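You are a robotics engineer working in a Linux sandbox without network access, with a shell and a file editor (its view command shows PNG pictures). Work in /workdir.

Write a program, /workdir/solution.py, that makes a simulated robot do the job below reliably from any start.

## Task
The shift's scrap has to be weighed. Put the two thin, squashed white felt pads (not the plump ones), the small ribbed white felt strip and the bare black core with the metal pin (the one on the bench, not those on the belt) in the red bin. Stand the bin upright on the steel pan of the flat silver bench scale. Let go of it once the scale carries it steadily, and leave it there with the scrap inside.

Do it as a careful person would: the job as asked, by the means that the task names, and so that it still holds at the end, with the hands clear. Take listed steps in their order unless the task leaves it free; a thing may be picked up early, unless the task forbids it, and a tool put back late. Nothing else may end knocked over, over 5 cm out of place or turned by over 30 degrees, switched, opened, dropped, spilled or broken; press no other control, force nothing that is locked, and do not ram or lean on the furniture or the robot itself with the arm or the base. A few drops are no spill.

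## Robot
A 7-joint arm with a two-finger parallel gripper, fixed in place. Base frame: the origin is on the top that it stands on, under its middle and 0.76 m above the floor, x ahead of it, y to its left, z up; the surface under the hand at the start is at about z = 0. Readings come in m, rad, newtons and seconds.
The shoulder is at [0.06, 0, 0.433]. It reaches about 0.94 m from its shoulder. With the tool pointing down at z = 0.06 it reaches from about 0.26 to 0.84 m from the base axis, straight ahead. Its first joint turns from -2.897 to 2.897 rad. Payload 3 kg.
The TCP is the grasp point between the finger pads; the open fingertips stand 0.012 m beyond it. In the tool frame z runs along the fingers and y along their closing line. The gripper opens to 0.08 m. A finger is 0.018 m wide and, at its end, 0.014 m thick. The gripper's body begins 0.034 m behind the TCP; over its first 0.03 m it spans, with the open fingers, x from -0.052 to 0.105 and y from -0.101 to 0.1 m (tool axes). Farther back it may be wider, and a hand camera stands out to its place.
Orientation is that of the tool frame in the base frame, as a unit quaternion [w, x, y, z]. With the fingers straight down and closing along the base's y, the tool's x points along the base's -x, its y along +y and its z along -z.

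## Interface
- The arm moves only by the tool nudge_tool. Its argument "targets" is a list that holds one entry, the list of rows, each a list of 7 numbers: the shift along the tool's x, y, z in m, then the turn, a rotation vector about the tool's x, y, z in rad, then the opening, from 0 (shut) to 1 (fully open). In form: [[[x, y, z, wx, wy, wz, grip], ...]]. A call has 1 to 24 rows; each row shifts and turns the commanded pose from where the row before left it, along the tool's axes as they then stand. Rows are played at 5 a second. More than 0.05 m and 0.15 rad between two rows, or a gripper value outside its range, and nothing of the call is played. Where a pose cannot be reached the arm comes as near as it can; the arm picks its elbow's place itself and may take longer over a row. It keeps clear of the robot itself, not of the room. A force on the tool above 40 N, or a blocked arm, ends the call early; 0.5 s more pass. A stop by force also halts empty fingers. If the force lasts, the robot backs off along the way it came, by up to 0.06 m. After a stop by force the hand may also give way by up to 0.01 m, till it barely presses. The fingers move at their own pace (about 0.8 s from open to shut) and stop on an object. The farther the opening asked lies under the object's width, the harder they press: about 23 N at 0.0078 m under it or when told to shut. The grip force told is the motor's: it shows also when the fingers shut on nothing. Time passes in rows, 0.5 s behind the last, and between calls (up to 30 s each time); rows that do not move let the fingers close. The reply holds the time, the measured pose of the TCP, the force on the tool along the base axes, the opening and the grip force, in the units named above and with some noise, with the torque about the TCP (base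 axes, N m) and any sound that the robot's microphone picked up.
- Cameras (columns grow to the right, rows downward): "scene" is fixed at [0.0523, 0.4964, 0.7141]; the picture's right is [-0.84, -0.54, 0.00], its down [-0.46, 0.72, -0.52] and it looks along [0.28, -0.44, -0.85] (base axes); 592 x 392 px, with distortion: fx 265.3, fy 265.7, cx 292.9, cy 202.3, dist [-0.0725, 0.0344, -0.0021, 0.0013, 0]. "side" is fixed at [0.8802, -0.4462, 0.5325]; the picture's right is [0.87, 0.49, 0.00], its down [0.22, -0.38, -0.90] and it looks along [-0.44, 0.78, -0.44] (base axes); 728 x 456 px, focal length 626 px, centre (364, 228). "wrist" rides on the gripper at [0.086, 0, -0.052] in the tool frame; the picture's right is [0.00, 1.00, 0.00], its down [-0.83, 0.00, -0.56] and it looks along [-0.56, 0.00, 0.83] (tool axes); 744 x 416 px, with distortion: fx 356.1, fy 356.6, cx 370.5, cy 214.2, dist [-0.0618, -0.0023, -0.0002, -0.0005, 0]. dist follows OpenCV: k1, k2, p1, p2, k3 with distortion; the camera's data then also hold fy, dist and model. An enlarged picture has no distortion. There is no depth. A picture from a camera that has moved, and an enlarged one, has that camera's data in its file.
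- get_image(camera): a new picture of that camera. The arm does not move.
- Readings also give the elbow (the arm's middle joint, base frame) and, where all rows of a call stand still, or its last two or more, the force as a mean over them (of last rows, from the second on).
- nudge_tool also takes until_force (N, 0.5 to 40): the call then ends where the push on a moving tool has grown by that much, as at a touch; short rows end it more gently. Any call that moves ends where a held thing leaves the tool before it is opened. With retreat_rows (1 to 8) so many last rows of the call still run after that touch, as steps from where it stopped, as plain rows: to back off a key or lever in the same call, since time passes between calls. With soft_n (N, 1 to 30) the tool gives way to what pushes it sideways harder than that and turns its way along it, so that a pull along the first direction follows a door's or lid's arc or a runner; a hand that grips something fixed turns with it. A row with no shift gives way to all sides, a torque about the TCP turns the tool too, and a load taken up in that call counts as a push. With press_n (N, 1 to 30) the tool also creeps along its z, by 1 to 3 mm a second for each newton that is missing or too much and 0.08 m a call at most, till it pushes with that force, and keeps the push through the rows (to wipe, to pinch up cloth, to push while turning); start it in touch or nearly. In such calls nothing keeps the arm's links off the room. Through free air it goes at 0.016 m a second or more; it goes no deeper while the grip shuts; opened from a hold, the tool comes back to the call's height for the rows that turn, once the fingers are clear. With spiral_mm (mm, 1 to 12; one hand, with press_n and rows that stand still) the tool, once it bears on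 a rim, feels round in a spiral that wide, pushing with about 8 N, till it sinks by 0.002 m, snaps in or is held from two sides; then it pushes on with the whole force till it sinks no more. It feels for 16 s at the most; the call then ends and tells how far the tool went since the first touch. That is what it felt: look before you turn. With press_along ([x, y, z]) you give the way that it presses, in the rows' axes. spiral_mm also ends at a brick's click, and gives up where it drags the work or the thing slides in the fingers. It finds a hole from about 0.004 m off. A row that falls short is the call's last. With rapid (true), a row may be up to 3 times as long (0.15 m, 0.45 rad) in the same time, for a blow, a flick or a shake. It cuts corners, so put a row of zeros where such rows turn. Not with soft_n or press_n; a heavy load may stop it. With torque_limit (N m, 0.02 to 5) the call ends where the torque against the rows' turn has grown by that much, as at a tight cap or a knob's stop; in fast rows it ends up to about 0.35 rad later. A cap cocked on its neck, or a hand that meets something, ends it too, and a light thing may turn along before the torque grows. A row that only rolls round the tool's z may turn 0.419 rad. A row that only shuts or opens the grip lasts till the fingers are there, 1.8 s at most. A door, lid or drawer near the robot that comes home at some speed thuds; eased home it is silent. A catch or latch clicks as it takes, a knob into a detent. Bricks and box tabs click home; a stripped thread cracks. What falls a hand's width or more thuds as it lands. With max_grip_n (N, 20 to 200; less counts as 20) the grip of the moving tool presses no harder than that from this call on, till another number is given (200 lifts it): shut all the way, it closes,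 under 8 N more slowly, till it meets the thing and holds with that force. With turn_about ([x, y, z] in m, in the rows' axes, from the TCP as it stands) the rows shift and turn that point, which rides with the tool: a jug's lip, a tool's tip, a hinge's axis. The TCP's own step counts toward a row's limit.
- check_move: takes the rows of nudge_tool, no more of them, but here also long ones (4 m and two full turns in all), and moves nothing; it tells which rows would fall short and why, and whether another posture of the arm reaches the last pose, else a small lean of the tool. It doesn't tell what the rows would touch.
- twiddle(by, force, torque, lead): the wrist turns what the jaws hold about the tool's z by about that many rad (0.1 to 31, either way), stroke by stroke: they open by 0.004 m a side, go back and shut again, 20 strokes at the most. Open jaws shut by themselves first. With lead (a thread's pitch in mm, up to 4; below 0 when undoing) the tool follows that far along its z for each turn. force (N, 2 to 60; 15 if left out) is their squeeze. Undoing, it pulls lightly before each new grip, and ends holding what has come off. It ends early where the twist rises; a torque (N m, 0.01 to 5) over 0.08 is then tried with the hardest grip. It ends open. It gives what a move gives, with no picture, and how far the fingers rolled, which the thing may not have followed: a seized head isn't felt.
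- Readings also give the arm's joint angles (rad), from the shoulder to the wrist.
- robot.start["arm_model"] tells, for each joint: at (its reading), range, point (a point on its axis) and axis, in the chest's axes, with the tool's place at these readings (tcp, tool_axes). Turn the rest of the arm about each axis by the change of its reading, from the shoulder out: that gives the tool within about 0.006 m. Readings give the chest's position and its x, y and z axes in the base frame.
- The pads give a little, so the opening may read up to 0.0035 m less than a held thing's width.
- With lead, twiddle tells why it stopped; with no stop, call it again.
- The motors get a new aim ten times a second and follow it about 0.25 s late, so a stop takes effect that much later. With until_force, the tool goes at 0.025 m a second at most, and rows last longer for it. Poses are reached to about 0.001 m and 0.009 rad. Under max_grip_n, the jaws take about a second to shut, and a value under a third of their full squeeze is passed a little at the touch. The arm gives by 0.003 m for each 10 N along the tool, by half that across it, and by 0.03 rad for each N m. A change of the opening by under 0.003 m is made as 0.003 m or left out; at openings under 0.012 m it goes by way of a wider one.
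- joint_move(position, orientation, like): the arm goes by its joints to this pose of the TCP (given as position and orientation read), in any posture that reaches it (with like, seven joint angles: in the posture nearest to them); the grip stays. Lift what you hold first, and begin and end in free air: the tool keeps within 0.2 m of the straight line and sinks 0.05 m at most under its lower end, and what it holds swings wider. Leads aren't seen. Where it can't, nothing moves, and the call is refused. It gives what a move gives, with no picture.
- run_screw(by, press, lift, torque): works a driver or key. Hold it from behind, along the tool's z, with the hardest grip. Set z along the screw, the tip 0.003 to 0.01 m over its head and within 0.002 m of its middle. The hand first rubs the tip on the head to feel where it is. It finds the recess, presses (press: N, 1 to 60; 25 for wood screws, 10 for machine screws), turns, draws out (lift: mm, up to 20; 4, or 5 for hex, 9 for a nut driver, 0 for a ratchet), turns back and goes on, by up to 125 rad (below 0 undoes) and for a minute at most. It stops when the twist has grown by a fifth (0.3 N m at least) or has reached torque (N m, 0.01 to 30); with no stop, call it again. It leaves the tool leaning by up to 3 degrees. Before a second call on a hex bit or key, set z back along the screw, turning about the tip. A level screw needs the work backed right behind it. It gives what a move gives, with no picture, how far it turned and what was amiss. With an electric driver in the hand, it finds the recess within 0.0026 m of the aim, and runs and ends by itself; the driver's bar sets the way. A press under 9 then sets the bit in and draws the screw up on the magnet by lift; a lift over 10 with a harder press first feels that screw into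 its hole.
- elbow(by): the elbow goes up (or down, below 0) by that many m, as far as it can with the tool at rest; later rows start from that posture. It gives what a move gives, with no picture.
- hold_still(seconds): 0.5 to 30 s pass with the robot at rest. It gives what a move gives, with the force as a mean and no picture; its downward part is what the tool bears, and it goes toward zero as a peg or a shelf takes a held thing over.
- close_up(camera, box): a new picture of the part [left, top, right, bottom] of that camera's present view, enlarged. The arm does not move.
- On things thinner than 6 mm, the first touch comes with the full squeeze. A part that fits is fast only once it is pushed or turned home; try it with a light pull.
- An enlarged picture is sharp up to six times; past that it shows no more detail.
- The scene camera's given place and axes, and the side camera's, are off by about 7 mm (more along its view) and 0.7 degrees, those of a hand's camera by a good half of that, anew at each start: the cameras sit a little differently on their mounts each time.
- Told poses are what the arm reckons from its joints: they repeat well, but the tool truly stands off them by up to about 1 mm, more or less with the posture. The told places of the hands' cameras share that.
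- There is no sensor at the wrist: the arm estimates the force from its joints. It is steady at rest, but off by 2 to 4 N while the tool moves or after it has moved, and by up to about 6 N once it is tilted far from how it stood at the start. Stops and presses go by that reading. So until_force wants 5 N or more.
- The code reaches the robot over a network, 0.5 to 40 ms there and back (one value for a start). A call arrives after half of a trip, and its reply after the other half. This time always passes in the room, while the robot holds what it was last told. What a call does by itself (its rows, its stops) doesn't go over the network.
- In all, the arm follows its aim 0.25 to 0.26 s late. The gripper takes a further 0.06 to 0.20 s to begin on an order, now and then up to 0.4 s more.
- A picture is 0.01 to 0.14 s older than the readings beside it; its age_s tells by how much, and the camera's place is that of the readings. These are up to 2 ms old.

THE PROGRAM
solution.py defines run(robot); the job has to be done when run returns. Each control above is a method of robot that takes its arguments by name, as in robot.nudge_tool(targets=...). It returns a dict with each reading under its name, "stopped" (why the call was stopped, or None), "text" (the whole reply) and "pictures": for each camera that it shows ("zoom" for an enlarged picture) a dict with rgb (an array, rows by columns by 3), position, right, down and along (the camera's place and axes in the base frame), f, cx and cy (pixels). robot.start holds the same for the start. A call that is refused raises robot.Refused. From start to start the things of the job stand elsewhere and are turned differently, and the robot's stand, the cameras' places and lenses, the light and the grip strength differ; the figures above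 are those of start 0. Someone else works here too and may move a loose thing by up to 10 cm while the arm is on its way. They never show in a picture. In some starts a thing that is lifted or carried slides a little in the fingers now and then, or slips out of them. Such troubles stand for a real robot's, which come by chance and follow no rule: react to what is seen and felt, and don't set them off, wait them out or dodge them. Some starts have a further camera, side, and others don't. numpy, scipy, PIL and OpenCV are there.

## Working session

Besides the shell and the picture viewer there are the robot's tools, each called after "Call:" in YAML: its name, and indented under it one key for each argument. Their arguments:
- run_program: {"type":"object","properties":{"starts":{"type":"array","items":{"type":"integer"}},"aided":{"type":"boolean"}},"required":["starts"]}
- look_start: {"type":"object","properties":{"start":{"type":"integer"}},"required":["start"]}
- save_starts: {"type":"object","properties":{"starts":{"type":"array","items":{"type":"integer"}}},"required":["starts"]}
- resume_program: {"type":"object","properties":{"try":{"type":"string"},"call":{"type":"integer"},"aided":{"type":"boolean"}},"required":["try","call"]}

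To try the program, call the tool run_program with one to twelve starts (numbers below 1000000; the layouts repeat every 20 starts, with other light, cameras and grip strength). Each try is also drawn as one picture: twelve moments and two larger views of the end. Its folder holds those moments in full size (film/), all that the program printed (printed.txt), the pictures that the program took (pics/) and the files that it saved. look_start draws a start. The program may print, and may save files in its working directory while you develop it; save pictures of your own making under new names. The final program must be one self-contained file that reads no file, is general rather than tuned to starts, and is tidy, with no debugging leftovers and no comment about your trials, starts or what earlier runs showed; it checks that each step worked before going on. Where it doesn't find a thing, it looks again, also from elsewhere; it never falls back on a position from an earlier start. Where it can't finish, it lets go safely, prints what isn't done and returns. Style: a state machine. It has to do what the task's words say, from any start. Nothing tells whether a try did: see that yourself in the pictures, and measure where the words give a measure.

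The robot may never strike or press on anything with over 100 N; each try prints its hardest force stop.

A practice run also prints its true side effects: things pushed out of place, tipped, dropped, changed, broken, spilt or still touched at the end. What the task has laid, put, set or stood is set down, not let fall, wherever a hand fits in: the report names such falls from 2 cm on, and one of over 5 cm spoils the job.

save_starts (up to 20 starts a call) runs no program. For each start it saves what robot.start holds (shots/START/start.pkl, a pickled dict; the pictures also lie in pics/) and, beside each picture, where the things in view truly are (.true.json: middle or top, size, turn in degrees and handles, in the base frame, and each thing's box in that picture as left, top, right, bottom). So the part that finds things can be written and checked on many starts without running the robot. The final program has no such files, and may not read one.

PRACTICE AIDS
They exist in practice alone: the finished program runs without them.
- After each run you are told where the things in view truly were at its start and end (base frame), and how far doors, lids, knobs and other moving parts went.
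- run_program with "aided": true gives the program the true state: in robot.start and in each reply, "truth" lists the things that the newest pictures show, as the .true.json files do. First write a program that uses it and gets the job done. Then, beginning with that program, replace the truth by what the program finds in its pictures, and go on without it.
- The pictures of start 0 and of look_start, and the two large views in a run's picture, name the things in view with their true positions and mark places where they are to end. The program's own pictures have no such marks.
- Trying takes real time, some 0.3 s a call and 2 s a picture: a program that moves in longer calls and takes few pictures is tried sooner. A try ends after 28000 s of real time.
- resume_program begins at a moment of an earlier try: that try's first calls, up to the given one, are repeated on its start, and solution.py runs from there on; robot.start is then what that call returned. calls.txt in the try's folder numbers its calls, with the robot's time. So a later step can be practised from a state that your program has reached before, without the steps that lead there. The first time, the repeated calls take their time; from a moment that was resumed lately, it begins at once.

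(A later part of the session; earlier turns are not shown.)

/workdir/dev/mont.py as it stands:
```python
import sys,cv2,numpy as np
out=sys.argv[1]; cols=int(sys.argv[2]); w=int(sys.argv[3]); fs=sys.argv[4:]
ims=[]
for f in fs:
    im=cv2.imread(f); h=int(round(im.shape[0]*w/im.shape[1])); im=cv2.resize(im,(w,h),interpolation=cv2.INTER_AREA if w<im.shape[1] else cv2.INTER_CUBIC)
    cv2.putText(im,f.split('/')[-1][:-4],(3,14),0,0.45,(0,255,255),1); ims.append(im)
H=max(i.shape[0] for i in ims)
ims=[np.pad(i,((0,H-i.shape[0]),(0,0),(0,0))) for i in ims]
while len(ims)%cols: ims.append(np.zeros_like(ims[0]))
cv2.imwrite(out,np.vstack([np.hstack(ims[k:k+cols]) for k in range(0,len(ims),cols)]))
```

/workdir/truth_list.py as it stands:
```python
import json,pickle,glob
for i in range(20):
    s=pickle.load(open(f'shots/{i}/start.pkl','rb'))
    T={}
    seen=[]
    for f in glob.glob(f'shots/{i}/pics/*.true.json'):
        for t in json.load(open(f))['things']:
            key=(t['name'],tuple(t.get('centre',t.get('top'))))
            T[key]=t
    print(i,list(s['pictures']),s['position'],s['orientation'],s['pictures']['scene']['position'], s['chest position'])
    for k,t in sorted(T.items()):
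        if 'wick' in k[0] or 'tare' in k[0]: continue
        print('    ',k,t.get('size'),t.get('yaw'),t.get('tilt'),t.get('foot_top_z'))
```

View /workdir/viz/a.png

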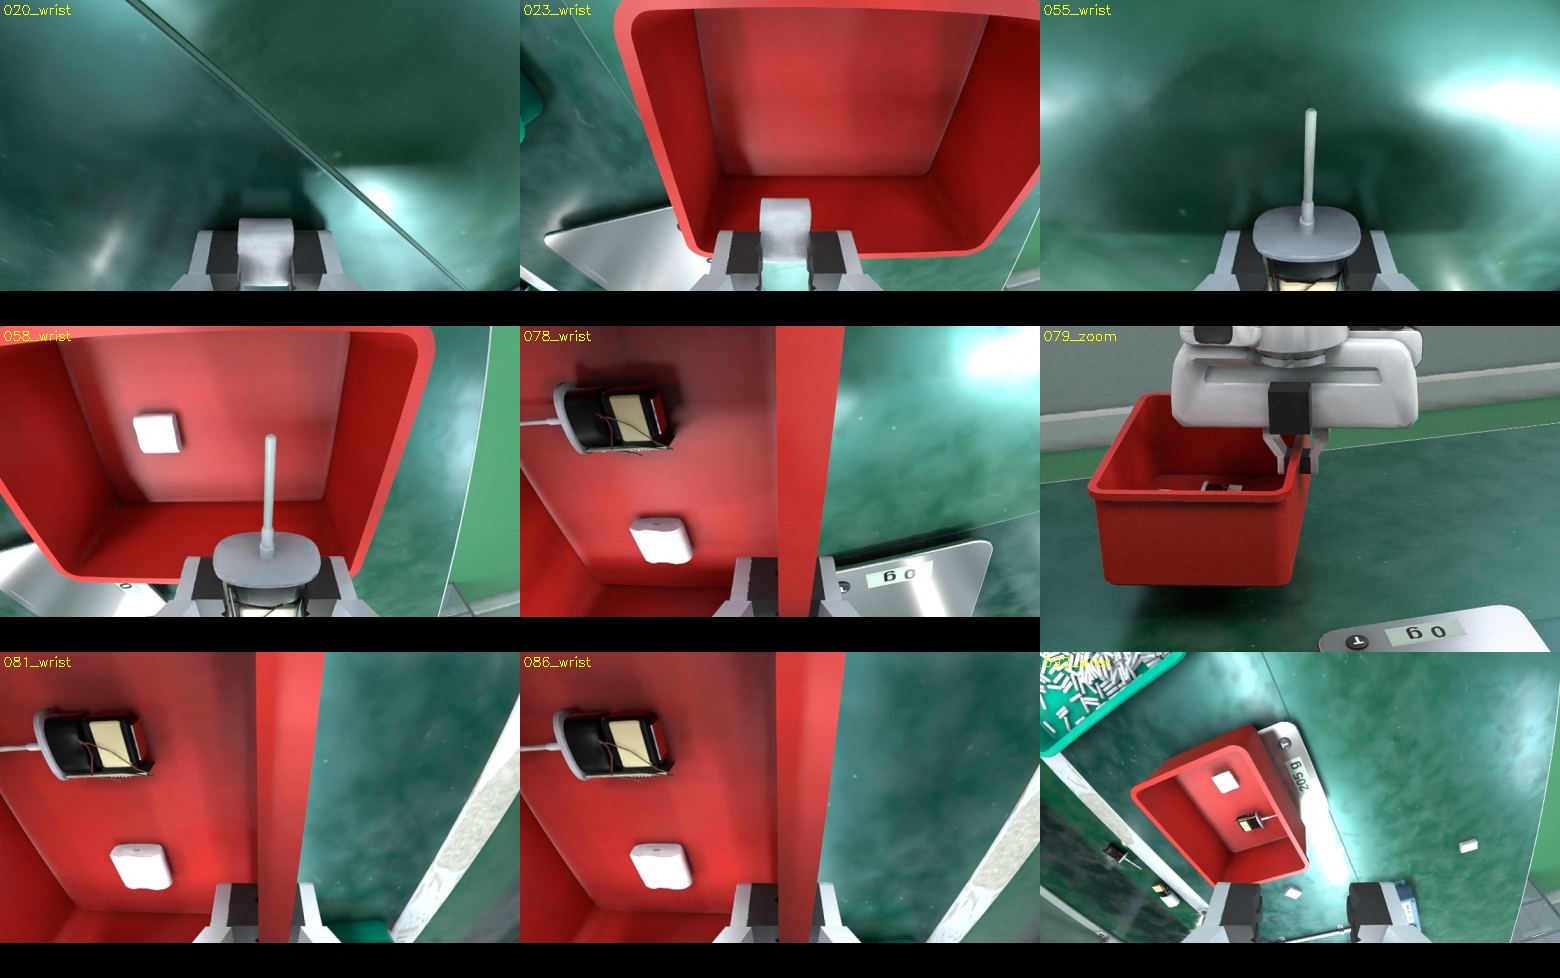

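```bash
cd /workdir; python3 - <<'E'
import pickle,cv2,numpy as np
def back(i,uv,z):
    p=pickle.load(open(f'shots/{i}/start.pkl','rb'))['pictures']['scene']
    K=np.array([[p['f'],0,p['cx']],[0,p['fy'],p['cy']],[0,0,1]])
    n=cv2.undistortPoints(np.array(uv,float).reshape(-1,1,2),K,p['dist']).reshape(-1,2)
    d=n[:,:1]*p['right']+n[:,1:]*p['down']+p['along']
    print(i,np.round(p['position']+d*((z-p['position'][2])/d[:,2:]),3).tolist())
back(0,[(316,233),(438,301),(478,197),(436,277)],0.1)
back(3,[(929-592,669-392),(1167-592,625-392),(1165-592,783-392),(1130-592,750-392)],0.1)
back(2,[(147,674-392),(258,704-392),(301,629-392),(212,620-392)],0.1)
E
cat > dev/p0_head.py <<'E'
"""Put the shift's scrap in the red bin, then stand the bin on the bench scale.

The job is a state machine (class Job).  Everything is found in pictures of the
wrist camera; the fixed cameras only tell in which direction to begin looking.
A pose is (x, y, z, yaw, pitch, roll): with all angles zero the fingers point
straight down, and a positive pitch raises the wrist camera.
"""
import itertools
from dataclasses import dataclass, field
from enum import Enum, auto

import cv2
import numpy as np
from scipy.optimize import least_squares
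from scipy.spatial.transform import Rotation

E
cat > dev/p1_kin.py <<'E'

# ---------------------------------------------------------------- geometry

FINGERS_DOWN = np.diag([-1.0, 1.0, -1.0])
FULL_OPENING = 0.08


def wrap(angle, period=2 * np.pi):
    return (angle + period / 2) % period - period / 2


def heading(angle):
    return np.stack([np.cos(angle), np.sin(angle)], axis=-1)


def turn_matrix(angle):
    return np.array([[np.cos(angle), -np.sin(angle)], [np.sin(angle), np.cos(angle)]])


def tool_axes(poses):
    """The tool's rotation matrix for one pose or for each of many."""
    angles = np.asarray(poses, float)[..., 3:] * [-1, 1, 1]
    return FINGERS_DOWN @ Rotation.from_euler("ZYX", angles).as_matrix()


def pose_from(position, axes):
    angles = Rotation.from_matrix(FINGERS_DOWN @ axes).as_euler("ZYX")
    return np.r_[position, angles * [-1, 1, 1]]


def shifted(pose, offset):
    return np.asarray(pose, float) + np.r_[offset, 0, 0, 0]


def raised(pose, height):
    """The same pose with the tool at that height."""
    return shifted(pose, [0, 0, height - pose[2]])


def rotation_about(axis, angles):
    return Rotation.from_rotvec(np.outer(angles, axis)).as_matrix()


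class Kinematics:
    """The arm's joints, as the robot describes them at the start."""

    EASY_POSTURE = np.array([0.0, 0.4, 0.0, 1.9, 0.0, 0.84, 0.0])
    STRAIGHT_ELBOW = 0.58
    LIMIT_MARGIN = 0.06

    def __init__(self, start):
        model = start["arm_model"]
        chest, axes = np.array(start["chest position"]), np.array(start["chest axes"])
        self.zero = np.array(model["at"])
        self.points = chest + np.array(model["point"]) @ axes
        self.axes = np.array(model["axis"]) @ axes
        self.axes /= np.linalg.norm(self.axes, axis=1, keepdims=True)
        self.tcp = chest + np.array(model["tcp"]) @ axes
        self.tool = (np.array(model["tool_axes"]) @ axes).T
        limits = np.array(model["range"])
        self.low, self.high = limits[:, 0] + self.LIMIT_MARGIN, limits[:, 1] - self.LIMIT_MARGIN
        self.low[3] = self.STRAIGHT_ELBOW
        self.shoulder = self.points[1]

    def polar(self, xy):
        """Bearing and distance of points from the first joint's axis."""
        offset = np.asarray(xy)[..., :2] - self.shoulder[:2]
        return np.arctan2(offset[..., 1], offset[..., 0]), np.linalg.norm(offset, axis=-1)

    def at(self, bearing, distance):
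        return self.shoulder[:2] + np.asarray(distance)[..., None] * heading(bearing)

    def twist(self, poses):
        """About where the last joint stands at these poses, within its range."""
        middle = (self.low[6] + self.high[6]) / 2
        return middle + wrap(self.polar(poses)[0] - poses[..., 3] - middle)

    def forward(self, joints):
        """Joint points, joint axes, TCP and tool axes for each row of joint angles."""
        turn, shift = np.tile(np.eye(3), (len(joints), 1, 1)), np.zeros((len(joints), 3))
        points, axes = [], []
        for point, axis, angles in zip(self.points, self.axes, (joints - self.zero).T):
            points.append(turn @ point + shift)
            axes.append(turn @ axis)
            turn = turn @ rotation_about(axis, angles)
            shift = points[-1] - turn @ point
        return np.stack(points, 1), np.stack(axes, 1), turn @ self.tcp + shift, turn @ self.tool

    def inverse(self, poses):
        """Joint angles with the elbow up for each pose, and whether they reach it."""
        poses = np.atleast_2d(poses)
        goal_axes = tool_axes(poses)
        easy = np.tile(self.EASY_POSTURE, (len(poses), 1))
        easy[:, 0], easy[:, 6] = self.polar(poses)[0], self.twist(poses)
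        joints = np.clip(easy, self.low, self.high)
        for pull in [1e-3] * 12 + [1e-4] * 6 + [0.0] * 14:
            points, axes, tcp, tool = self.forward(joints)
            off_angle = Rotation.from_matrix(goal_axes @ tool.transpose(0, 2, 1)).as_rotvec()
            error = np.concatenate([poses[:, :3] - tcp, 0.2 * off_angle], axis=1)
            columns = np.concatenate([np.cross(axes, tcp[:, None] - points), 0.2 * axes], axis=2)
            spring = pull * np.array([0, 0, 1, 0, 0.3, 0, 0])
            slope = (columns @ error[..., None])[..., 0] + spring * (easy - joints)
            pinned = ((joints <= self.low) & (slope < 0)) | ((joints >= self.high) & (slope > 0))
            stiffness = (spring + pull + 2e-5 + 1e3 * pinned)[..., None] * np.eye(7)
            step = np.linalg.solve(columns @ columns.transpose(0, 2, 1) + stiffness, slope[..., None])[..., 0]
            step /= np.maximum(1, np.abs(step).max(axis=1, keepdims=True) / 0.4)
            joints = np.clip(joints + step, self.low, self.high)
        return joints, np.linalg.norm(error, axis=1) < 6e-4

    def strain(self, joints):
        """How awkward postures are: near the joints' limits, or with the elbow swung out."""
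        room = np.minimum(joints - self.low, self.high - joints)
        return (np.maximum(0, 1 - room / 0.35) ** 2).sum(axis=1) + 0.5 * joints[:, 2] ** 2 + 0.1 * joints[:, 4] ** 2

    def arc(self, start, end, count=16):
        """Poses from one to the other, swung round the base with the wrist kept within its range."""
        ends = np.array([start, end], float)
        bearing, distance = self.polar(ends)
        values = np.column_stack([bearing, distance, ends[:, 2], self.twist(ends), ends[:, 4:]])
        way = np.linspace(values[0], values[1], count)
        return np.column_stack([self.at(way[:, 0], way[:, 1]), way[:, 2], way[:, 0] - way[:, 3], way[:, 4:]])


def line(start, end, count=8):
    """Poses on the straight way from one to the other."""
    step = np.subtract(end, start)
    step[3:] = wrap(step[3:])
    return np.linspace(start, start + step, count)

E
cat > dev/p2_arm.py <<'E'

# ---------------------------------------------------------------- moving

class Arm:
    """Plays ways of poses as rows, and keeps the last readings."""

    MAX_ROWS = 24

    def __init__(self, robot):
        self.robot = robot
        self.readings = robot.start
        self.grip = robot.start["opening"]
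        self.pose = self.measured

    @property
    def measured(self):
        w, x, y, z = self.readings["orientation"]
        return pose_from(self.readings["position"], Rotation.from_quat([x, y, z, w]).as_matrix())

    @property
    def joints(self):
        return np.array(self.readings["joint angles"])

    @property
    def opening(self):
        return self.readings["opening"]

    def rows(self, poses):
        axes = tool_axes(poses)
        back = axes[:-1].transpose(0, 2, 1)
        shifts = (back @ np.diff(poses[:, :3], axis=0)[..., None])[..., 0]
        turns = Rotation.from_matrix(back @ axes[1:]).as_rotvec()
        grips = np.full(len(shifts), np.clip(self.grip / FULL_OPENING, 0, 1))
        return np.column_stack([shifts, turns, grips]).tolist()

    def settle(self, reply, aim):
        """Takes in a move's reply; tells whether the tool arrived."""
        self.readings = reply
        miss = np.linalg.norm(self.measured[:3] - aim[:3])
        askew = Rotation.from_matrix(tool_axes(aim).T @ tool_axes(self.measured)).magnitude()
        arrived = not reply["stopped"] and miss < 0.004 and askew < 0.03
        self.pose = np.array(aim) if arrived else self.measured
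        return arrived

    def follow(self, way, pace=0.04, **options):
        """Moves along the way, at most `pace` m a row, easing in and out."""
        way = np.vstack([self.pose, way])
        way[:, 3:] = np.unwrap(way[:, 3:], axis=0)
        steps = np.diff(way, axis=0)
        lengths = np.maximum(np.linalg.norm(steps[:, :3], axis=1) / pace, np.linalg.norm(steps[:, 3:], axis=1) / 0.12)
        progress = np.r_[0, np.cumsum(lengths + 1e-9)]
        calls = int(np.ceil(progress[-1] / (self.MAX_ROWS - 3)))
        for begin, end in itertools.pairwise(np.linspace(0, progress[-1], calls + 1)):
            count = int(np.ceil(end - begin)) + (2 if end - begin > 1.5 else 0)
            speeds = np.minimum(3, np.minimum(np.arange(1, count + 1), np.arange(count, 0, -1)))
            marks = begin + (end - begin) * np.cumsum(speeds) / speeds.sum()
            poses = np.column_stack([np.interp(marks, progress, column) for column in way.T])
            rows = self.rows(np.vstack([self.pose, poses]))
            if not self.settle(self.robot.nudge_tool(targets=[rows], **options), poses[-1]):
                return False
        return True

    def swing(self, pose, joints):
        """Goes by the joints to the pose, in the given posture."""
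        x, y, z, w = Rotation.from_matrix(tool_axes(pose)).as_quat().tolist()
        try:
            reply = self.robot.joint_move(position=pose[:3].tolist(), orientation=[w, x, y, z], like=joints.tolist())
        except self.robot.Refused:
            return False
        return self.settle(reply, pose)

    def can_follow(self, way):
        """Asks the robot whether it reaches each of these poses in turn."""
        reply = self.robot.check_move(targets=[self.rows(np.vstack([self.pose, way]))])
        return "would fall short" not in reply

    def set_grip(self, opening):
        self.grip = opening
        self.settle(self.robot.nudge_tool(targets=[self.rows(np.array([self.pose, self.pose]))]), self.pose)

    def wait(self, seconds):
        self.readings = self.robot.hold_still(seconds=seconds)

E
cat > dev/collect.py <<'E'

def run(robot):
    arm=Arm(robot); kin=Kinematics(robot.start)
    T={}
    for t in robot.start['truth']: T.setdefault(t['name'],[]).append(t)
    b=kin.polar(np.array(T['reject bin'][0]['centre']))[0]
    errs=[]
    def go(pose,swing):
        q,ok=kin.inverse(pose)
        r=arm.swing(pose,q[0]) if swing else arm.follow(kin.arc(arm.pose,pose))
        errs.append(np.r_[arm.measured[:3]-pose[:3]])
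        if not r or not ok[0] or swing: print(ok,r,np.round(q[0],2),arm.joints,arm.readings['stopped'],arm.readings['time'])
        robot.get_image(camera='wrist')
    first=True
    for d in (-60,-30,0,30,60):
        a=np.clip(b+np.radians(d),-2.2,2.2)
        go(np.r_[kin.at(a,0.40),0.44,a,np.radians(-8),0],first); first=False
    for d in (45,0,-45):
        a=np.clip(b+np.radians(d),-2.2,2.2)
        go(np.r_[kin.at(a,0.34),0.44,a,np.radians(22),0],d==-45)
    print(np.round(np.array(errs)*1000,1).tolist())
E
cat dev/p0_head.py dev/p1_kin.py dev/p2_arm.py dev/collect.py > solution.py
python3 - <<'E'
import pickle,time,numpy as np
exec(open('solution.py').read())
s=pickle.load(open('shots/19/start.pkl','rb')); k=Kinematics(s)
P=np.array([np.r_[k.at(0.5,0.4),0.44,0.5,-0.14,0],np.r_[k.at(0.5,0.34),0.44,0.5,0.38,0],[0.689,0.359,0.0135,0,0,0],[0.558,0.601,0.0135,0.785,0,0],[0.34,0.23,0.05,0.47,0,0],[0.816,0.338,0.016,-0.17+np.pi,0.6,0],[0.02,-0.23,0.0135,-1.57,0,0]])
q,ok=k.inverse(P); print(np.round(q,2),ok)
t=time.time(); k.inverse(np.tile(P,(200,1))); print(time.time()-t)
E
```

```text
0 [[0.157, 0.226, 0.1], [-0.161, 0.223, 0.1], [-0.173, -0.116, 0.1], [-0.14, 0.172, 0.1]]
3 [[0.142, 0.243, 0.1], [-0.197, -0.11, 0.1], [-0.203, 0.21, 0.1], [-0.162, 0.191, 0.1]]
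2 [[-0.197, -0.139, 0.1], [0.138, -0.135, 0.1], [0.143, 0.208, 0.1], [-0.167, 0.161, 0.1]]
[[ 0.5  -0.54  0.    2.62 -0.    0.93 -0.  ]
 [ 0.5  -0.4   0.    2.42 -0.    1.5  -0.  ]
 [ 0.52  1.23  0.    1.21  0.    0.7   0.52]
 [ 0.88  1.55 -0.    0.58  0.    0.99  0.09]
 [ 0.69  0.59  0.    2.69 -0.   -0.14  0.22]
 [ 0.54  1.57 -0.22  0.73 -0.45  0.43 -2.02]
 [-1.89  0.78  0.17  2.91  0.25 -0.52 -0.41]] [ True  True  True False  True  True False]
0.23919367790222168
```

Call:
run_program:
  starts: [21,26,27,38,39,32]
  aided: true

```text
start 21: the program ran to its end; ended at 17 s after 16 calls; force stops 0; side effects: none; picture: runs/004_start21/film.png
truly, at the start (base frame, m): crushed pad middle [0.766, -0.289, 0.006], turned -55.0 degrees; reject bin middle [0.368, 0.101, 0.043], turned 151.0 degrees; crushed pad middle [0.691, -0.183, 0.006], turned -47.0 degrees; ribbed felt strip middle [0.77, 0.08, 0.005], turned 180.0 degrees; core with a torn wire middle [0.68, 0.0, 0.009], turned -180.0 degrees; bench scale pan top [0.5, -0.268, 0.018], turned 180.0 degrees; bench scale tare button middle [0.445, -0.164, 0.019], slid to -0.0 (shut 0.0, open 0.002); bench scale middle [0.5, -0.25, 0.009], turned 180.0 degrees; wick sleeve middle [0.286, -0.224, 0.009], turned -157.0 degrees; wick sleeve middle [0.274, -0.231, 0.012], turned -124.0 degrees; wick sleeve middle [0.275, -0.237, 0.013], turned -127.0 degrees; wick sleeve middle [0.281, -0.243, 0.009], turned -119.0 degrees; wick sleeve middle [0.256, -0.232, 0.017], turned -42.0 degrees; wick sleeve middle [0.281, -0.248, 0.008], turned -117.0 degrees; wick sleeve middle [0.278, -0.253, 0.009], turned -117.0 degrees; wick sleeve middle [0.253, -0.235, 0.013], turned -97.0 degrees
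truly, at the end (base frame, m): crushed pad middle [0.766, -0.289, 0.006], turned -55.0 degrees; reject bin middle [0.368, 0.101, 0.043], turned 151.0 degrees; crushed pad middle [0.691, -0.183, 0.006], turned -47.0 degrees; ribbed felt strip middle [0.77, 0.08, 0.005], turned 180.0 degrees; core with a torn wire middle [0.68, 0.0, 0.009], turned -180.0 degrees; bench scale pan top [0.5, -0.268, 0.018], turned 180.0 degrees; bench scale tare button middle [0.445, -0.164, 0.019], slid to -0.0 (shut 0.0, open 0.002); wick sleeve middle [0.256, -0.232, 0.017], turned -42.0 degrees; wick sleeve middle [0.274, -0.231, 0.012], turned -124.0 degrees; wick sleeve middle [0.286, -0.224, 0.009], turned -157.0 degrees; wick sleeve middle [0.275, -0.237, 0.013], turned -127.0 degrees; wick sleeve middle [0.279, -0.225, 0.009], turned -131.0 degrees; wick sleeve middle [0.278, -0.23, 0.009], turned -129.0 degrees; wick sleeve middle [0.252, -0.225, 0.013], turned -35.0 degrees; wick sleeve middle [0.281, -0.243, 0.009], turned -119.0 degrees; wick sleeve middle [0.253, -0.235, 0.013], turned -97.0 degrees
truly, parts that move: bench scale tare button slides from 0 (shut) to 2 (open) mm: -0 at the start, -0 to -0 on the way, -0 at the end
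[ True] True [-0.73 -0.54 -0.    2.62  0.    0.93  0.  ] [-0.714 -0.545 -0.017  2.62  -0.007  0.923  0.005] None 1.9
[ True] True [-0.47 -0.4  -0.    2.41  0.    1.51  0.  ] [-0.449 -0.398 -0.014  2.417 -0.007  1.506  0.01 ] None 17.1
[[-0.5, 0.3, 0.1], [-0.2, 0.6, 0.0], [-0.0, 0.5, 0.0], [0.2, 0.8, 0.1], [-0.1, 0.8, -0.5], [0.7, 0.7, -0.2], [0.6, 0.7, -0.2], [0.1, 1.0, -0.4]]

start 26: the program ran to its end; ended at 16 s after 16 calls; force stops 0; side effects: none; picture: runs/004_start26/film.png
truly, at the start (base frame, m): crushed pad middle [0.389, -0.334, 0.006], turned 35.0 degrees; reject bin middle [-0.01, -0.845, 0.043], turned 148.0 degrees; crushed pad middle [0.283, -0.409, 0.006], turned 43.0 degrees; ribbed felt strip middle [0.02, -0.33, 0.005], turned -90.0 degrees; core with a torn wire middle [0.1, -0.42, 0.009], turned -90.0 degrees; bench scale pan top [0.368, -0.6, 0.018], turned -90.0 degrees
truly, at the end (base frame, m): crushed pad middle [0.389, -0.334, 0.006], turned 35.0 degrees; reject bin middle [-0.01, -0.845, 0.043], turned 148.0 degrees; crushed pad middle [0.283, -0.409, 0.006], turned 43.0 degrees; ribbed felt strip middle [0.02, -0.33, 0.005], turned -90.0 degrees; core with a torn wire middle [0.1, -0.42, 0.009], turned -90.0 degrees; bench scale pan top [0.368, -0.6, 0.018], turned -90.0 degrees
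truly, parts that move: tester power switch turns from 0 (shut) to 90 (open) degrees: 90 at the start, 90 to 90 on the way, 90 at the end; test key slides from 0 (shut) to 5 (open) mm: -0 at the start, -0 to -0 on the way, -0 at the end; call lamp switch turns from 0 (shut) to 90 (open) degrees: 0 at the start, 0 to 0 on the way, 0 at the end
[ True] True [-2.2  -0.54  0.    2.62 -0.    0.93  0.  ] [-2.169 -0.541 -0.028  2.616 -0.019  0.923  0.014] None 3.4
[ True] True [-2.2  -0.4   0.    2.41  0.    1.51  0.  ] [-2.131 -0.4   -0.061  2.416 -0.019  1.506  0.021] None 16.3
[[-0.4, -0.4, -0.1], [0.6, 0.3, -0.3], [0.7, -0.6, -0.2], [-0.1, -0.1, -0.1], [0.7, -0.4, 0.0], [0.2, 0.1, -0.3], [-0.2, -0.2, -0.2], [0.3, 0.3, -0.4]]

start 27: the program ran to its end; ended at 17 s after 16 calls; force stops 0; side effects: none; picture: runs/004_start27/film.png
truly, at the start (base frame, m): crushed pad middle [0.389, -0.234, 0.006], turned 35.0 degrees; reject bin middle [0.101, -0.754, 0.043], turned -57.0 degrees; crushed pad middle [0.283, -0.309, 0.006], turned 43.0 degrees; ribbed felt strip middle [0.02, -0.23, 0.005], turned -90.0 degrees; core with a torn wire middle [0.1, -0.32, 0.009], turned -90.0 degrees; bench scale pan top [0.368, -0.5, 0.018], turned -90.0 degrees; bench scale tare button middle [0.264, -0.555, 0.019], slid to -0.0 (shut 0.0, open 0.002); bench scale middle [0.35, -0.5, 0.009], turned -90.0 degrees
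truly, at the end (base frame, m): crushed pad middle [0.389, -0.234, 0.006], turned 35.0 degrees; reject bin middle [0.101, -0.754, 0.043], turned -57.0 degrees; crushed pad middle [0.283, -0.309, 0.006], turned 43.0 degrees; ribbed felt strip middle [0.02, -0.23, 0.005], turned -90.0 degrees; core with a torn wire middle [0.1, -0.32, 0.009], turned -90.0 degrees; bench scale pan top [0.368, -0.5, 0.018], turned -90.0 degrees
truly, parts that move: bench scale tare button slides from 0 (shut) to 2 (open) mm: -0 at the start, -0 to -0 on the way, -0 at the end; tester power switch turns from 0 (shut) to 90 (open) degrees: 90 at the start, 90 to 90 on the way, 90 at the end
[ True] True [-2.2  -0.54  0.    2.62 -0.    0.93 -0.  ] [-2.14  -0.543 -0.058  2.618 -0.037  0.927  0.033] None 2.8
[ True] True [-2.2  -0.4   0.    2.41 -0.    1.51 -0.  ] [-2.135 -0.396 -0.061  2.414 -0.016  1.508  0.017] None 16.6
[[-0.1, 0.4, 0.4], [-0.3, 0.7, 0.1], [0.8, 0.2, -0.1], [-0.2, -0.1, -0.1], [0.2, -0.0, -0.6], [0.4, -0.4, -0.3], [0.0, -0.2, -0.8], [-0.8, -0.1, 0.0]]

start 38: the program ran to its end; ended at 18 s after 16 calls; force stops 0; side effects: none; picture: runs/004_start38/film.png
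truly, at the start (base frame, m): crushed pad middle [0.337, -0.816, 0.006], turned -100.0 degrees; reject bin middle [0.202, -0.261, 0.043], turned 134.0 degrees; crushed pad middle [0.359, -0.689, 0.006], turned -92.0 degrees; ribbed felt strip middle [0.601, -0.559, 0.005], turned 135.0 degrees; core with a torn wire middle [0.481, -0.552, 0.009], turned 135.0 degrees; bench scale pan top [0.164, -0.614, 0.018], turned 135.0 degrees; bench scale tare button middle [0.199, -0.501, 0.019], slid to -0.0 (shut 0.0, open 0.002); bench scale middle [0.177, -0.601, 0.009], turned 135.0 degrees; wick sleeve middle [0.039, -0.427, 0.009], turned -176.0 degrees; wick sleeve middle [0.031, -0.428, 0.012], turned -169.0 degrees; wick sleeve middle [0.027, -0.433, 0.013], turned -172.0 degrees; wick sleeve middle [0.016, -0.416, 0.017], turned -87.0 degrees; wick sleeve middle [0.019, -0.408, 0.013], turned -80.0 degrees; wick sleeve middle [0.023, -0.445, 0.008], turned -162.0 degrees; wick sleeve middle [0.012, -0.427, 0.013], turned -127.0 degrees; wick sleeve middle [0.018, -0.446, 0.009], turned -162.0 degrees
truly, at the end (base frame, m): crushed pad middle [0.337, -0.816, 0.006], turned -100.0 degrees; reject bin middle [0.202, -0.261, 0.043], turned 134.0 degrees; crushed pad middle [0.359, -0.689, 0.006], turned -92.0 degrees; ribbed felt strip middle [0.601, -0.559, 0.005], turned 135.0 degrees; core with a torn wire middle [0.481, -0.552, 0.009], turned 135.0 degrees; bench scale pan top [0.164, -0.614, 0.018], turned 135.0 degrees; wick sleeve middle [-0.032, -0.378, 0.016], turned -117.0 degrees; wick sleeve middle [-0.028, -0.382, 0.013], turned 71.0 degrees; wick sleeve middle [-0.097, -0.324, 0.013], turned 121.0 degrees; wick sleeve middle [-0.036, -0.384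, 0.013], turned -115.0 degrees; wick sleeve middle [-0.1, -0.32, 0.013], turned 123.0 degrees; wick sleeve middle [-0.022, -0.377, 0.011], turned 74.0 degrees; wick sleeve middle [-0.025, -0.372, 0.009], turned 87.0 degrees; wick sleeve middle [-0.093, -0.333, 0.01], turned 120.0 degrees; wick sleeve middle [-0.064, -0.348, 0.007], turned -18.0 degrees; wick sleeve middle [-0.079, -0.36, 0.009], turned -148.0 degrees
truly, parts that move: bench scale tare button slides from 0 (shut) to 2 (open) mm: -0 at the start, -0 to -0 on the way, -0 at the end
[ True] True [-2.12 -0.54 -0.    2.62  0.    0.93 -0.  ] [-2.07  -0.541 -0.051  2.616 -0.026  0.927  0.023] None 2.4
[ True] True [-1.86 -0.4   0.    2.41 -0.    1.51 -0.  ] [-1.909 -0.398  0.045  2.416  0.012  1.508 -0.017] None 17.5
[[-0.2, -0.0, -0.2], [0.4, -0.2, -0.2], [0.3, -0.2, -0.3], [-0.1, 0.1, -0.6], [0.8, -0.1, -0.4], [0.4, -0.4, -0.1], [0.8, -0.3, -0.6], [-0.5, 0.3, -0.1]]

start 39: the program ran to its end; ended at 18 s after 16 calls; force stops 0; side effects: none; picture: runs/004_start39/film.png
truly, at the start (base frame, m): crushed pad middle [0.337, -0.816, 0.006], turned -100.0 degrees; reject bin middle [0.204, -0.233, 0.043], turned -3.0 degrees; crushed pad middle [0.359, -0.689, 0.006], turned -92.0 degrees; ribbed felt strip middle [0.601, -0.559, 0.005], turned 135.0 degrees; core with a torn wire middle [0.481, -0.552, 0.009], turned 135.0 degrees; bench scale pan top [0.164, -0.614, 0.018], turned 135.0 degrees
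truly, at the end (base frame, m): crushed pad middle [0.337, -0.816, 0.006], turned -100.0 degrees; reject bin middle [0.204, -0.233, 0.043], turned -3.0 degrees; crushed pad middle [0.359, -0.689, 0.006], turned -92.0 degrees; ribbed felt strip middle [0.601, -0.559, 0.005], turned 135.0 degrees; core with a torn wire middle [0.481, -0.552, 0.009], turned 135.0 degrees; bench scale pan top [0.164, -0.614, 0.018], turned 135.0 degrees; wick sleeve middle [-0.032, -0.378, 0.016], turned -117.0 degrees; wick sleeve middle [-0.028, -0.382, 0.013], turned 71.0 degrees; wick sleeve middle [-0.036, -0.384, 0.013], turned -115.0 degrees; wick sleeve middle [-0.022, -0.377, 0.011], turned 74.0 degrees; wick sleeve middle [0.016, -0.416, 0.017], turned -87.0 degrees; wick sleeve middle [-0.025, -0.372, 0.009], turned 87.0 degrees; wick sleeve middle [-0.011, -0.405, 0.013], turned 146.0 degrees; wick sleeve middle [-0.097, -0.324, 0.013], turned 121.0 degrees; wick sleeve middle [-0.016, -0.404, 0.012], turned 147.0 degrees; wick sleeve middle [-0.1, -0.32, 0.013], turned 123.0 degrees
[ True] True [-2.06 -0.54  0.    2.62 -0.    0.93  0.  ] [-2.012 -0.541 -0.052  2.616 -0.031  0.925  0.024] None 4.0
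[ True] True [-1.8  -0.4   0.    2.41 -0.    1.51  0.  ] [-1.798e+00 -3.940e-01 -7.000e-03  2.412e+00  0.000e+00  1.511e+00
  2.000e-03] None 18.5
[[-0.5, 0.3, -0.3], [0.0, 0.2, -0.3], [0.4, -0.1, -0.2], [0.3, -0.2, 0.2], [0.6, 0.4, 0.0], [1.2, -0.1, -0.5], [0.6, -0.1, -0.8], [-0.5, -0.1, 0.2]]

start 32: the program ran to its end; ended at 18 s after 16 calls; force stops 0; side effects: none; picture: runs/004_start32/film.png
truly, at the start (base frame, m): crushed pad middle [0.816, -0.339, 0.006], turned -55.0 degrees; reject bin middle [0.512, -0.056, 0.043], turned 179.0 degrees; crushed pad middle [0.741, -0.234, 0.006], turned -47.0 degrees; ribbed felt strip middle [0.82, 0.03, 0.005], turned 180.0 degrees; core with a torn wire middle [0.73, -0.051, 0.009], turned 180.0 degrees; bench scale pan top [0.55, -0.318, 0.018], turned 180.0 degrees; bench scale tare button middle [0.495, -0.214, 0.019], slid to -0.0 (shut 0.0, open 0.002); bench scale middle [0.55, -0.3, 0.009], turned 180.0 degrees; wick sleeve middle [0.336, -0.274, 0.009], turned -157.0 degrees; wick sleeve middle [0.329, -0.275, 0.009], turned -131.0 degrees; wick sleeve middle [0.324, -0.281, 0.012], turned -124.0 degrees; wick sleeve middle [0.325, -0.287, 0.013], turned -127.0 degrees; wick sleeve middle [0.305, -0.282, 0.017], turned -42.0 degrees; wick sleeve middle [0.302, -0.275, 0.013], turned -35.0 degrees; wick sleeve middle [0.331, -0.293, 0.009], turned -119.0 degrees; wick sleeve middle [0.331, -0.298, 0.008], turned -117.0 degrees
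truly, at the end (base frame, m): crushed pad middle [0.816, -0.339, 0.006], turned -55.0 degrees; reject bin middle [0.512, -0.056, 0.043], turned 179.0 degrees; crushed pad middle [0.741, -0.234, 0.006], turned -47.0 degrees; ribbed felt strip middle [0.82, 0.03, 0.005], turned 180.0 degrees; core with a torn wire middle [0.73, -0.051, 0.009], turned 180.0 degrees; bench scale pan top [0.55, -0.318, 0.018], turned 180.0 degrees; wick sleeve middle [0.305, -0.282, 0.017], turned -42.0 degrees; wick sleeve middle [0.244, -0.29, 0.016], turned -72.0 degrees; wick sleeve middle [0.25, -0.29, 0.013], turned 116.0 degrees; wick sleeve middle [0.278, -0.294, 0.013], turned -169.0 degrees; wick sleeve middle [0.303, -0.285, 0.013], turned -97.0 degrees; wick sleeve middle [0.302, -0.275, 0.013], turned -35.0 degrees; wick sleeve middle [0.247, -0.297, 0.013], turned -70.0 degrees; wick sleeve middle [0.274, -0.297, 0.012], turned -168.0 degrees; wick sleeve middle [0.251, -0.283, 0.011], turned 119.0 degrees; wick sleeve middle [0.301, -0.292, 0.012], turned -116.0 degrees
truly, parts that move: bench scale tare button slides from 0 (shut) to 2 (open) mm: -0 at the start, -0 to -0 on the way, -0 at the end
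[ True] True [-1.17 -0.54  0.    2.62 -0.    0.93 -0.  ] [-1.138 -0.541 -0.031  2.618 -0.017  0.925  0.012] None 2.8
[ True] True [-0.91 -0.4   0.    2.41 -0.    1.51 -0.  ] [-0.873 -0.394 -0.031  2.41  -0.01   1.513  0.009] None 18.0
[[-0.4, 0.2, -0.2], [0.9, 0.5, 0.2], [0.3, 0.7, -0.1], [0.2, 0.8, -0.1], [0.4, 0.7, -0.3], [0.7, 0.0, 0.2], [0.5, 0.5, -0.8], [-0.1, 0.1, 0.1]]
```

Call:
run_program:
  starts: [22,28,31,33]
  aided: true

```text
start 22: the program ran to its end; ended at 18 s after 16 calls; force stops 0; side effects: none; picture: runs/005_start22/film.png
truly, at the start (base frame, m): crushed pad middle [0.675, 0.338, 0.006], turned -10.0 degrees; reject bin middle [0.162, 0.418, 0.043], turned 144.0 degrees; crushed pad middle [0.547, 0.359, 0.006], turned -2.0 degrees; ribbed felt strip middle [0.417, 0.601, 0.005], turned -135.0 degrees; core with a torn wire middle [0.41, 0.481, 0.009], turned -135.0 degrees; bench scale pan top [0.472, 0.164, 0.018], turned -135.0 degrees; bench scale middle [0.46, 0.177, 0.009], turned -135.0 degrees; bench scale tare button middle [0.36, 0.199, 0.019], slid to -0.0 (shut 0.0, open 0.002); wick sleeve middle [0.286, 0.039, 0.009], turned -86.0 degrees; wick sleeve middle [0.3, 0.027, 0.009], turned -74.0 degrees; wick sleeve middle [0.33, 0.015, 0.005], turned -133.0 degrees; wick sleeve middle [0.291, 0.027, 0.013], turned -82.0 degrees; wick sleeve middle [0.286, 0.031, 0.012], turned -79.0 degrees; wick sleeve middle [0.303, 0.023, 0.008], turned -72.0 degrees; wick sleeve middle [0.327, 0.012, 0.005], turned -133.0 degrees; wick sleeve middle [0.305, 0.018, 0.009], turned -72.0 degrees
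truly, at the end (base frame, m): crushed pad middle [0.675, 0.338, 0.006], turned -10.0 degrees; reject bin middle [0.162, 0.418, 0.043], turned 144.0 degrees; crushed pad middle [0.547, 0.359, 0.006], turned -2.0 degrees; ribbed felt strip middle [0.417, 0.601, 0.005], turned -135.0 degrees; core with a torn wire middle [0.41, 0.481, 0.009], turned -135.0 degrees; bench scale pan top [0.472, 0.164, 0.018], turned -135.0 degrees; bench scale tare button middle [0.36, 0.199, 0.019], slid to -0.0 (shut 0.0, open 0.002); bench scale middle [0.46, 0.177, 0.009], turned -135.0 degrees
truly, parts that move: bench scale tare button slides from 0 (shut) to 2 (open) mm: -0 at the start, -0 to -0 on the way, -0 at the end
[ True] True [ 0.28 -0.54  0.    2.62 -0.    0.93 -0.  ] [ 0.279 -0.541  0.003  2.616  0.003  0.925 -0.007] None 1.5
[ True] False [ 2.2  -0.54  0.    2.62 -0.    0.93 -0.  ] [ 2.793 -0.691 -0.672  2.592 -0.508  1.033  0.401] None 11.2
[ True] False [ 2.12 -0.4   0.    2.41 -0.    1.51 -0.  ] [ 2.859 -0.702 -0.709  2.562 -0.501  1.131  0.415] None 12.2
[ True] True [ 0.55 -0.4   0.    2.41 -0.    1.51 -0.  ] [ 5.590e-01 -3.960e-01 -1.200e-02  2.414e+00 -2.000e-03  1.508e+00
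  2.000e-03] None 18.1
[[0.3, -0.3, 0.3], [-0.2, 0.7, -0.1], [-0.2, 0.6, 0.0], [-0.3, -0.0, -0.3], [48.3, 29.9, -0.3], [-9.5, 53.8, -0.3], [0.4, 0.8, -0.4], [0.4, -0.0, -0.1]]

start 28: the program ran to its end; ended at 20 s after 16 calls; force stops 0; side effects: none; picture: runs/005_start28/film.png
truly, at the start (base frame, m): crushed pad middle [0.816, 0.338, 0.006], turned -10.0 degrees; reject bin middle [0.342, 0.44, 0.043], turned -156.0 degrees; crushed pad middle [0.689, 0.359, 0.006], turned -2.0 degrees; ribbed felt strip middle [0.558, 0.601, 0.005], turned -135.0 degrees; core with a torn wire middle [0.552, 0.481, 0.009], turned -135.0 degrees; bench scale pan top [0.614, 0.164, 0.018], turned -135.0 degrees; wick sleeve middle [0.454, 0.002, 0.014], turned -117.0 degrees; wick sleeve middle [0.433, 0.027, 0.013], turned -82.0 degrees; wick sleeve middle [0.416, 0.017, 0.017], turned 3.0 degrees; wick sleeve middle [0.428, 0.031, 0.012], turned -79.0 degrees; wick sleeve middle [0.458, -0.016, 0.014], turned -74.0 degrees; wick sleeve middle [0.463, 0.006, 0.009], turned -155.0 degrees; wick sleeve middle [0.441, 0.027, 0.009], turned -74.0 degrees; wick sleeve middle [0.471, -0.014, 0.011], turned -108.0 degrees; wick sleeve middle [0.446, 0.018, 0.009], turned -72.0 degrees; wick sleeve middle [0.461, -0.02, 0.014], turned -74.0 degrees
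truly, at the end (base frame, m): crushed pad middle [0.816, 0.338, 0.006], turned -10.0 degrees; reject bin middle [0.342, 0.44, 0.043], turned -156.0 degrees; crushed pad middle [0.689, 0.359, 0.006], turned -2.0 degrees; ribbed felt strip middle [0.558, 0.601, 0.005], turned -135.0 degrees; core with a torn wire middle [0.552, 0.481, 0.009], turned -135.0 degrees; bench scale pan top [0.614, 0.164, 0.018], turned -135.0 degrees; wick sleeve middle [0.416, 0.017, 0.017], turned 3.0 degrees; wick sleeve middle [0.408, 0.019, 0.013], turned 10.0 degrees; wick sleeve middle [0.428, 0.031, 0.012], turned -79.0 degrees; wick sleeve middle [0.433, 0.027, 0.013], turned -82.0 degrees; wick sleeve middle [0.427, 0.012, 0.013], turned -37.0 degrees; wick sleeve middle [0.427, 0.039, 0.009], turned -86.0 degrees; wick sleeve middle [0.419, 0.006, 0.012], turned -71.0 degrees; wick sleeve middle [0.431, 0.044, 0.009], turned -112.0 degrees; wick sleeve middle [0.43, 0.034, 0.009], turned -84.0 degrees; wick sleeve middle [0.43, 0.008, 0.012], turned -42.0 degrees
truly, parts that move: bench scale tare button slides from 0 (shut) to 2 (open) mm: -0 at the start, -0 to -0 on the way, -0 at the end
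[ True] True [-0.05 -0.54  0.    2.62 -0.    0.93 -0.  ] [-4.500e-02 -5.410e-01 -2.000e-03  2.618e+00 -3.000e-03  9.250e-01
  2.000e-03] None 1.3
[ True] True [ 0.22 -0.4   0.    2.41 -0.    1.51 -0.  ] [ 2.130e-01 -3.980e-01  2.000e-03  2.417e+00  0.000e+00  1.503e+00
 -5.000e-03] None 19.6
[[-0.3, -0.8, 0.0], [0.3, 0.1, 0.0], [-0.7, 0.6, -0.3], [0.0, 0.2, -0.2], [-0.6, 0.6, 0.3], [-0.4, 0.6, -0.6], [0.4, 0.3, -0.4], [0.3, -0.4, -0.3]]

start 31: the program ran to its end; ended at 20 s after 16 calls; force stops 0; side effects: none; picture: runs/005_start31/film.png
truly, at the start (base frame, m): crushed pad middle [0.746, 0.338, 0.006], turned -10.0 degrees; reject bin middle [0.3, 0.405, 0.043], turned 153.0 degrees; crushed pad middle [0.618, 0.359, 0.006], turned -2.0 degrees; ribbed felt strip middle [0.488, 0.601, 0.005], turned -135.0 degrees; core with a torn wire middle [0.481, 0.481, 0.009], turned -135.0 degrees; bench scale pan top [0.543, 0.164, 0.018], turned -135.0 degrees; bench scale tare button middle [0.431, 0.199, 0.019], slid to -0.0 (shut 0.0, open 0.002); bench scale middle [0.53, 0.177, 0.009], turned -135.0 degrees; wick sleeve middle [0.362, 0.027, 0.013], turned -82.0 degrees; wick sleeve middle [0.357, 0.031, 0.012], turned -79.0 degrees; wick sleeve middle [0.371, 0.027, 0.009], turned -74.0 degrees; wick sleeve middle [0.356, 0.039, 0.009], turned -86.0 degrees; wick sleeve middle [0.382, 0.029, 0.005], turned -117.0 degrees; wick sleeve middle [0.36, 0.034, 0.009], turned -84.0 degrees; wick sleeve middle [0.374, 0.023, 0.008], turned -72.0 degrees; wick sleeve middle [0.384, 0.002, 0.014], turned -117.0 degrees
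truly, at the end (base frame, m): crushed pad middle [0.746, 0.338, 0.006], turned -10.0 degrees; reject bin middle [0.3, 0.405, 0.043], turned 153.0 degrees; crushed pad middle [0.618, 0.359, 0.006], turned -2.0 degrees; ribbed felt strip middle [0.488, 0.601, 0.005], turned -135.0 degrees; core with a torn wire middle [0.481, 0.481, 0.009], turned -135.0 degrees; bench scale pan top [0.543, 0.164, 0.018], turned -135.0 degrees; wick sleeve middle [0.345, 0.017, 0.017], turned 3.0 degrees; wick sleeve middle [0.362, 0.027, 0.013], turned -82.0 degrees; wick sleeve middle [0.357, 0.031, 0.012], turned -79.0 degrees; wick sleeve middle [0.384, 0.002, 0.014], turned -117.0 degrees; wick sleeve middle [0.36, 0.044, 0.009], turned -112.0 degrees; wick sleeve middle [0.356, 0.039, 0.009], turned -86.0 degrees; wick sleeve middle [0.356, 0.012, 0.013], turned -37.0 degrees; wick sleeve middle [0.371, 0.027, 0.009], turned -74.0 degrees; wick sleeve middle [0.36, 0.034, 0.009], turned -84.0 degrees; wick sleeve middle [0.338, 0.019, 0.013], turned 10.0 degrees
truly, parts that move: bench scale tare button slides from 0 (shut) to 2 (open) mm: -0 at the start, -0 to -0 on the way, -0 at the end
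[ True] True [-0.01 -0.54  0.    2.62 -0.    0.93  0.  ] [-7.000e-03 -5.410e-01 -5.000e-03  2.616e+00 -2.000e-03  9.270e-01
  0.000e+00] None 1.3
[ True] False [ 2.08 -0.54  0.    2.62 -0.    0.93  0.  ] [ 2.803 -0.691 -0.682  2.588 -0.513  1.037  0.407] None 12.2
[ True] True [ 0.25 -0.4   0.    2.41 -0.    1.51  0.  ] [ 2.440e-01 -3.960e-01  7.000e-03  2.416e+00  0.000e+00  1.504e+00
 -2.000e-03] None 20.2
[[-0.5, -0.3, 0.2], [-0.2, 0.4, 0.2], [0.3, 0.2, -0.1], [-0.4, 0.5, -0.5], [8.5, 5.7, -0.4], [-0.3, -0.5, 0.1], [0.4, -0.4, 0.0], [0.5, -0.2, -0.3]]

start 33: the program ran to its end; ended at 21 s after 16 calls; force stops 0; side effects: none; picture: runs/005_start33/film.png
truly, at the start (base frame, m): crushed pad middle [0.746, 0.338, 0.006], turned -10.0 degrees; reject bin middle [0.267, 0.322, 0.043], turned -97.0 degrees; crushed pad middle [0.618, 0.359, 0.006], turned -2.0 degrees; ribbed felt strip middle [0.488, 0.601, 0.005], turned -135.0 degrees; core with a torn wire middle [0.481, 0.481, 0.009], turned -135.0 degrees; bench scale pan top [0.543, 0.164, 0.018], turned -135.0 degrees
truly, at the end (base frame, m): crushed pad middle [0.746, 0.338, 0.006], turned -10.0 degrees; reject bin middle [0.267, 0.322, 0.043], turned -97.0 degrees; crushed pad middle [0.618, 0.359, 0.006], turned -2.0 degrees; ribbed felt strip middle [0.488, 0.601, 0.005], turned -135.0 degrees; core with a torn wire middle [0.481, 0.481, 0.009], turned -135.0 degrees; bench scale pan top [0.543, 0.164, 0.018], turned -135.0 degrees; wick sleeve middle [0.345, 0.017, 0.017], turned 3.0 degrees; wick sleeve middle [0.362, 0.027, 0.013], turned -82.0 degrees; wick sleeve middle [0.357, 0.031, 0.012], turned -79.0 degrees; wick sleeve middle [0.384, 0.002, 0.014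], turned -117.0 degrees; wick sleeve middle [0.356, 0.012, 0.013], turned -37.0 degrees; wick sleeve middle [0.345, 0.013, 0.013], turned -52.0 degrees; wick sleeve middle [0.36, 0.044, 0.009], turned -112.0 degrees; wick sleeve middle [0.356, 0.039, 0.009], turned -86.0 degrees; wick sleeve middle [0.371, 0.027, 0.009], turned -74.0 degrees; wick sleeve middle [0.338, 0.019, 0.013], turned 10.0 degrees
truly, parts that move: bench scale tare button slides from 0 (shut) to 2 (open) mm: -0 at the start, -0 to -0 on the way, -0 at the end
[ True] True [-0.05 -0.54  0.    2.62 -0.    0.93  0.  ] [-0.047 -0.541 -0.003  2.618  0.     0.929 -0.005] None 2.8
[ True] True [ 0.21 -0.4  -0.    2.41 -0.    1.51  0.  ] [ 2.060e-01 -3.980e-01  7.000e-03  2.416e+00  2.000e-03  1.508e+00
  3.000e-03] None 21.0
[[-0.3, -0.2, 0.0], [0.1, 0.7, -0.1], [0.0, 0.6, 0.0], [-0.4, 0.4, -0.5], [-0.4, 0.3, -0.4], [-0.2, 0.6, -0.3], [0.3, 0.2, -0.1], [0.2, -0.2, -0.1]]
```

```bash
cd /workdir
python3 dev/mont.py viz/a.png 3 520 runs/004_start27/pics/0*_wrist.png
```

```text
(no output)
```

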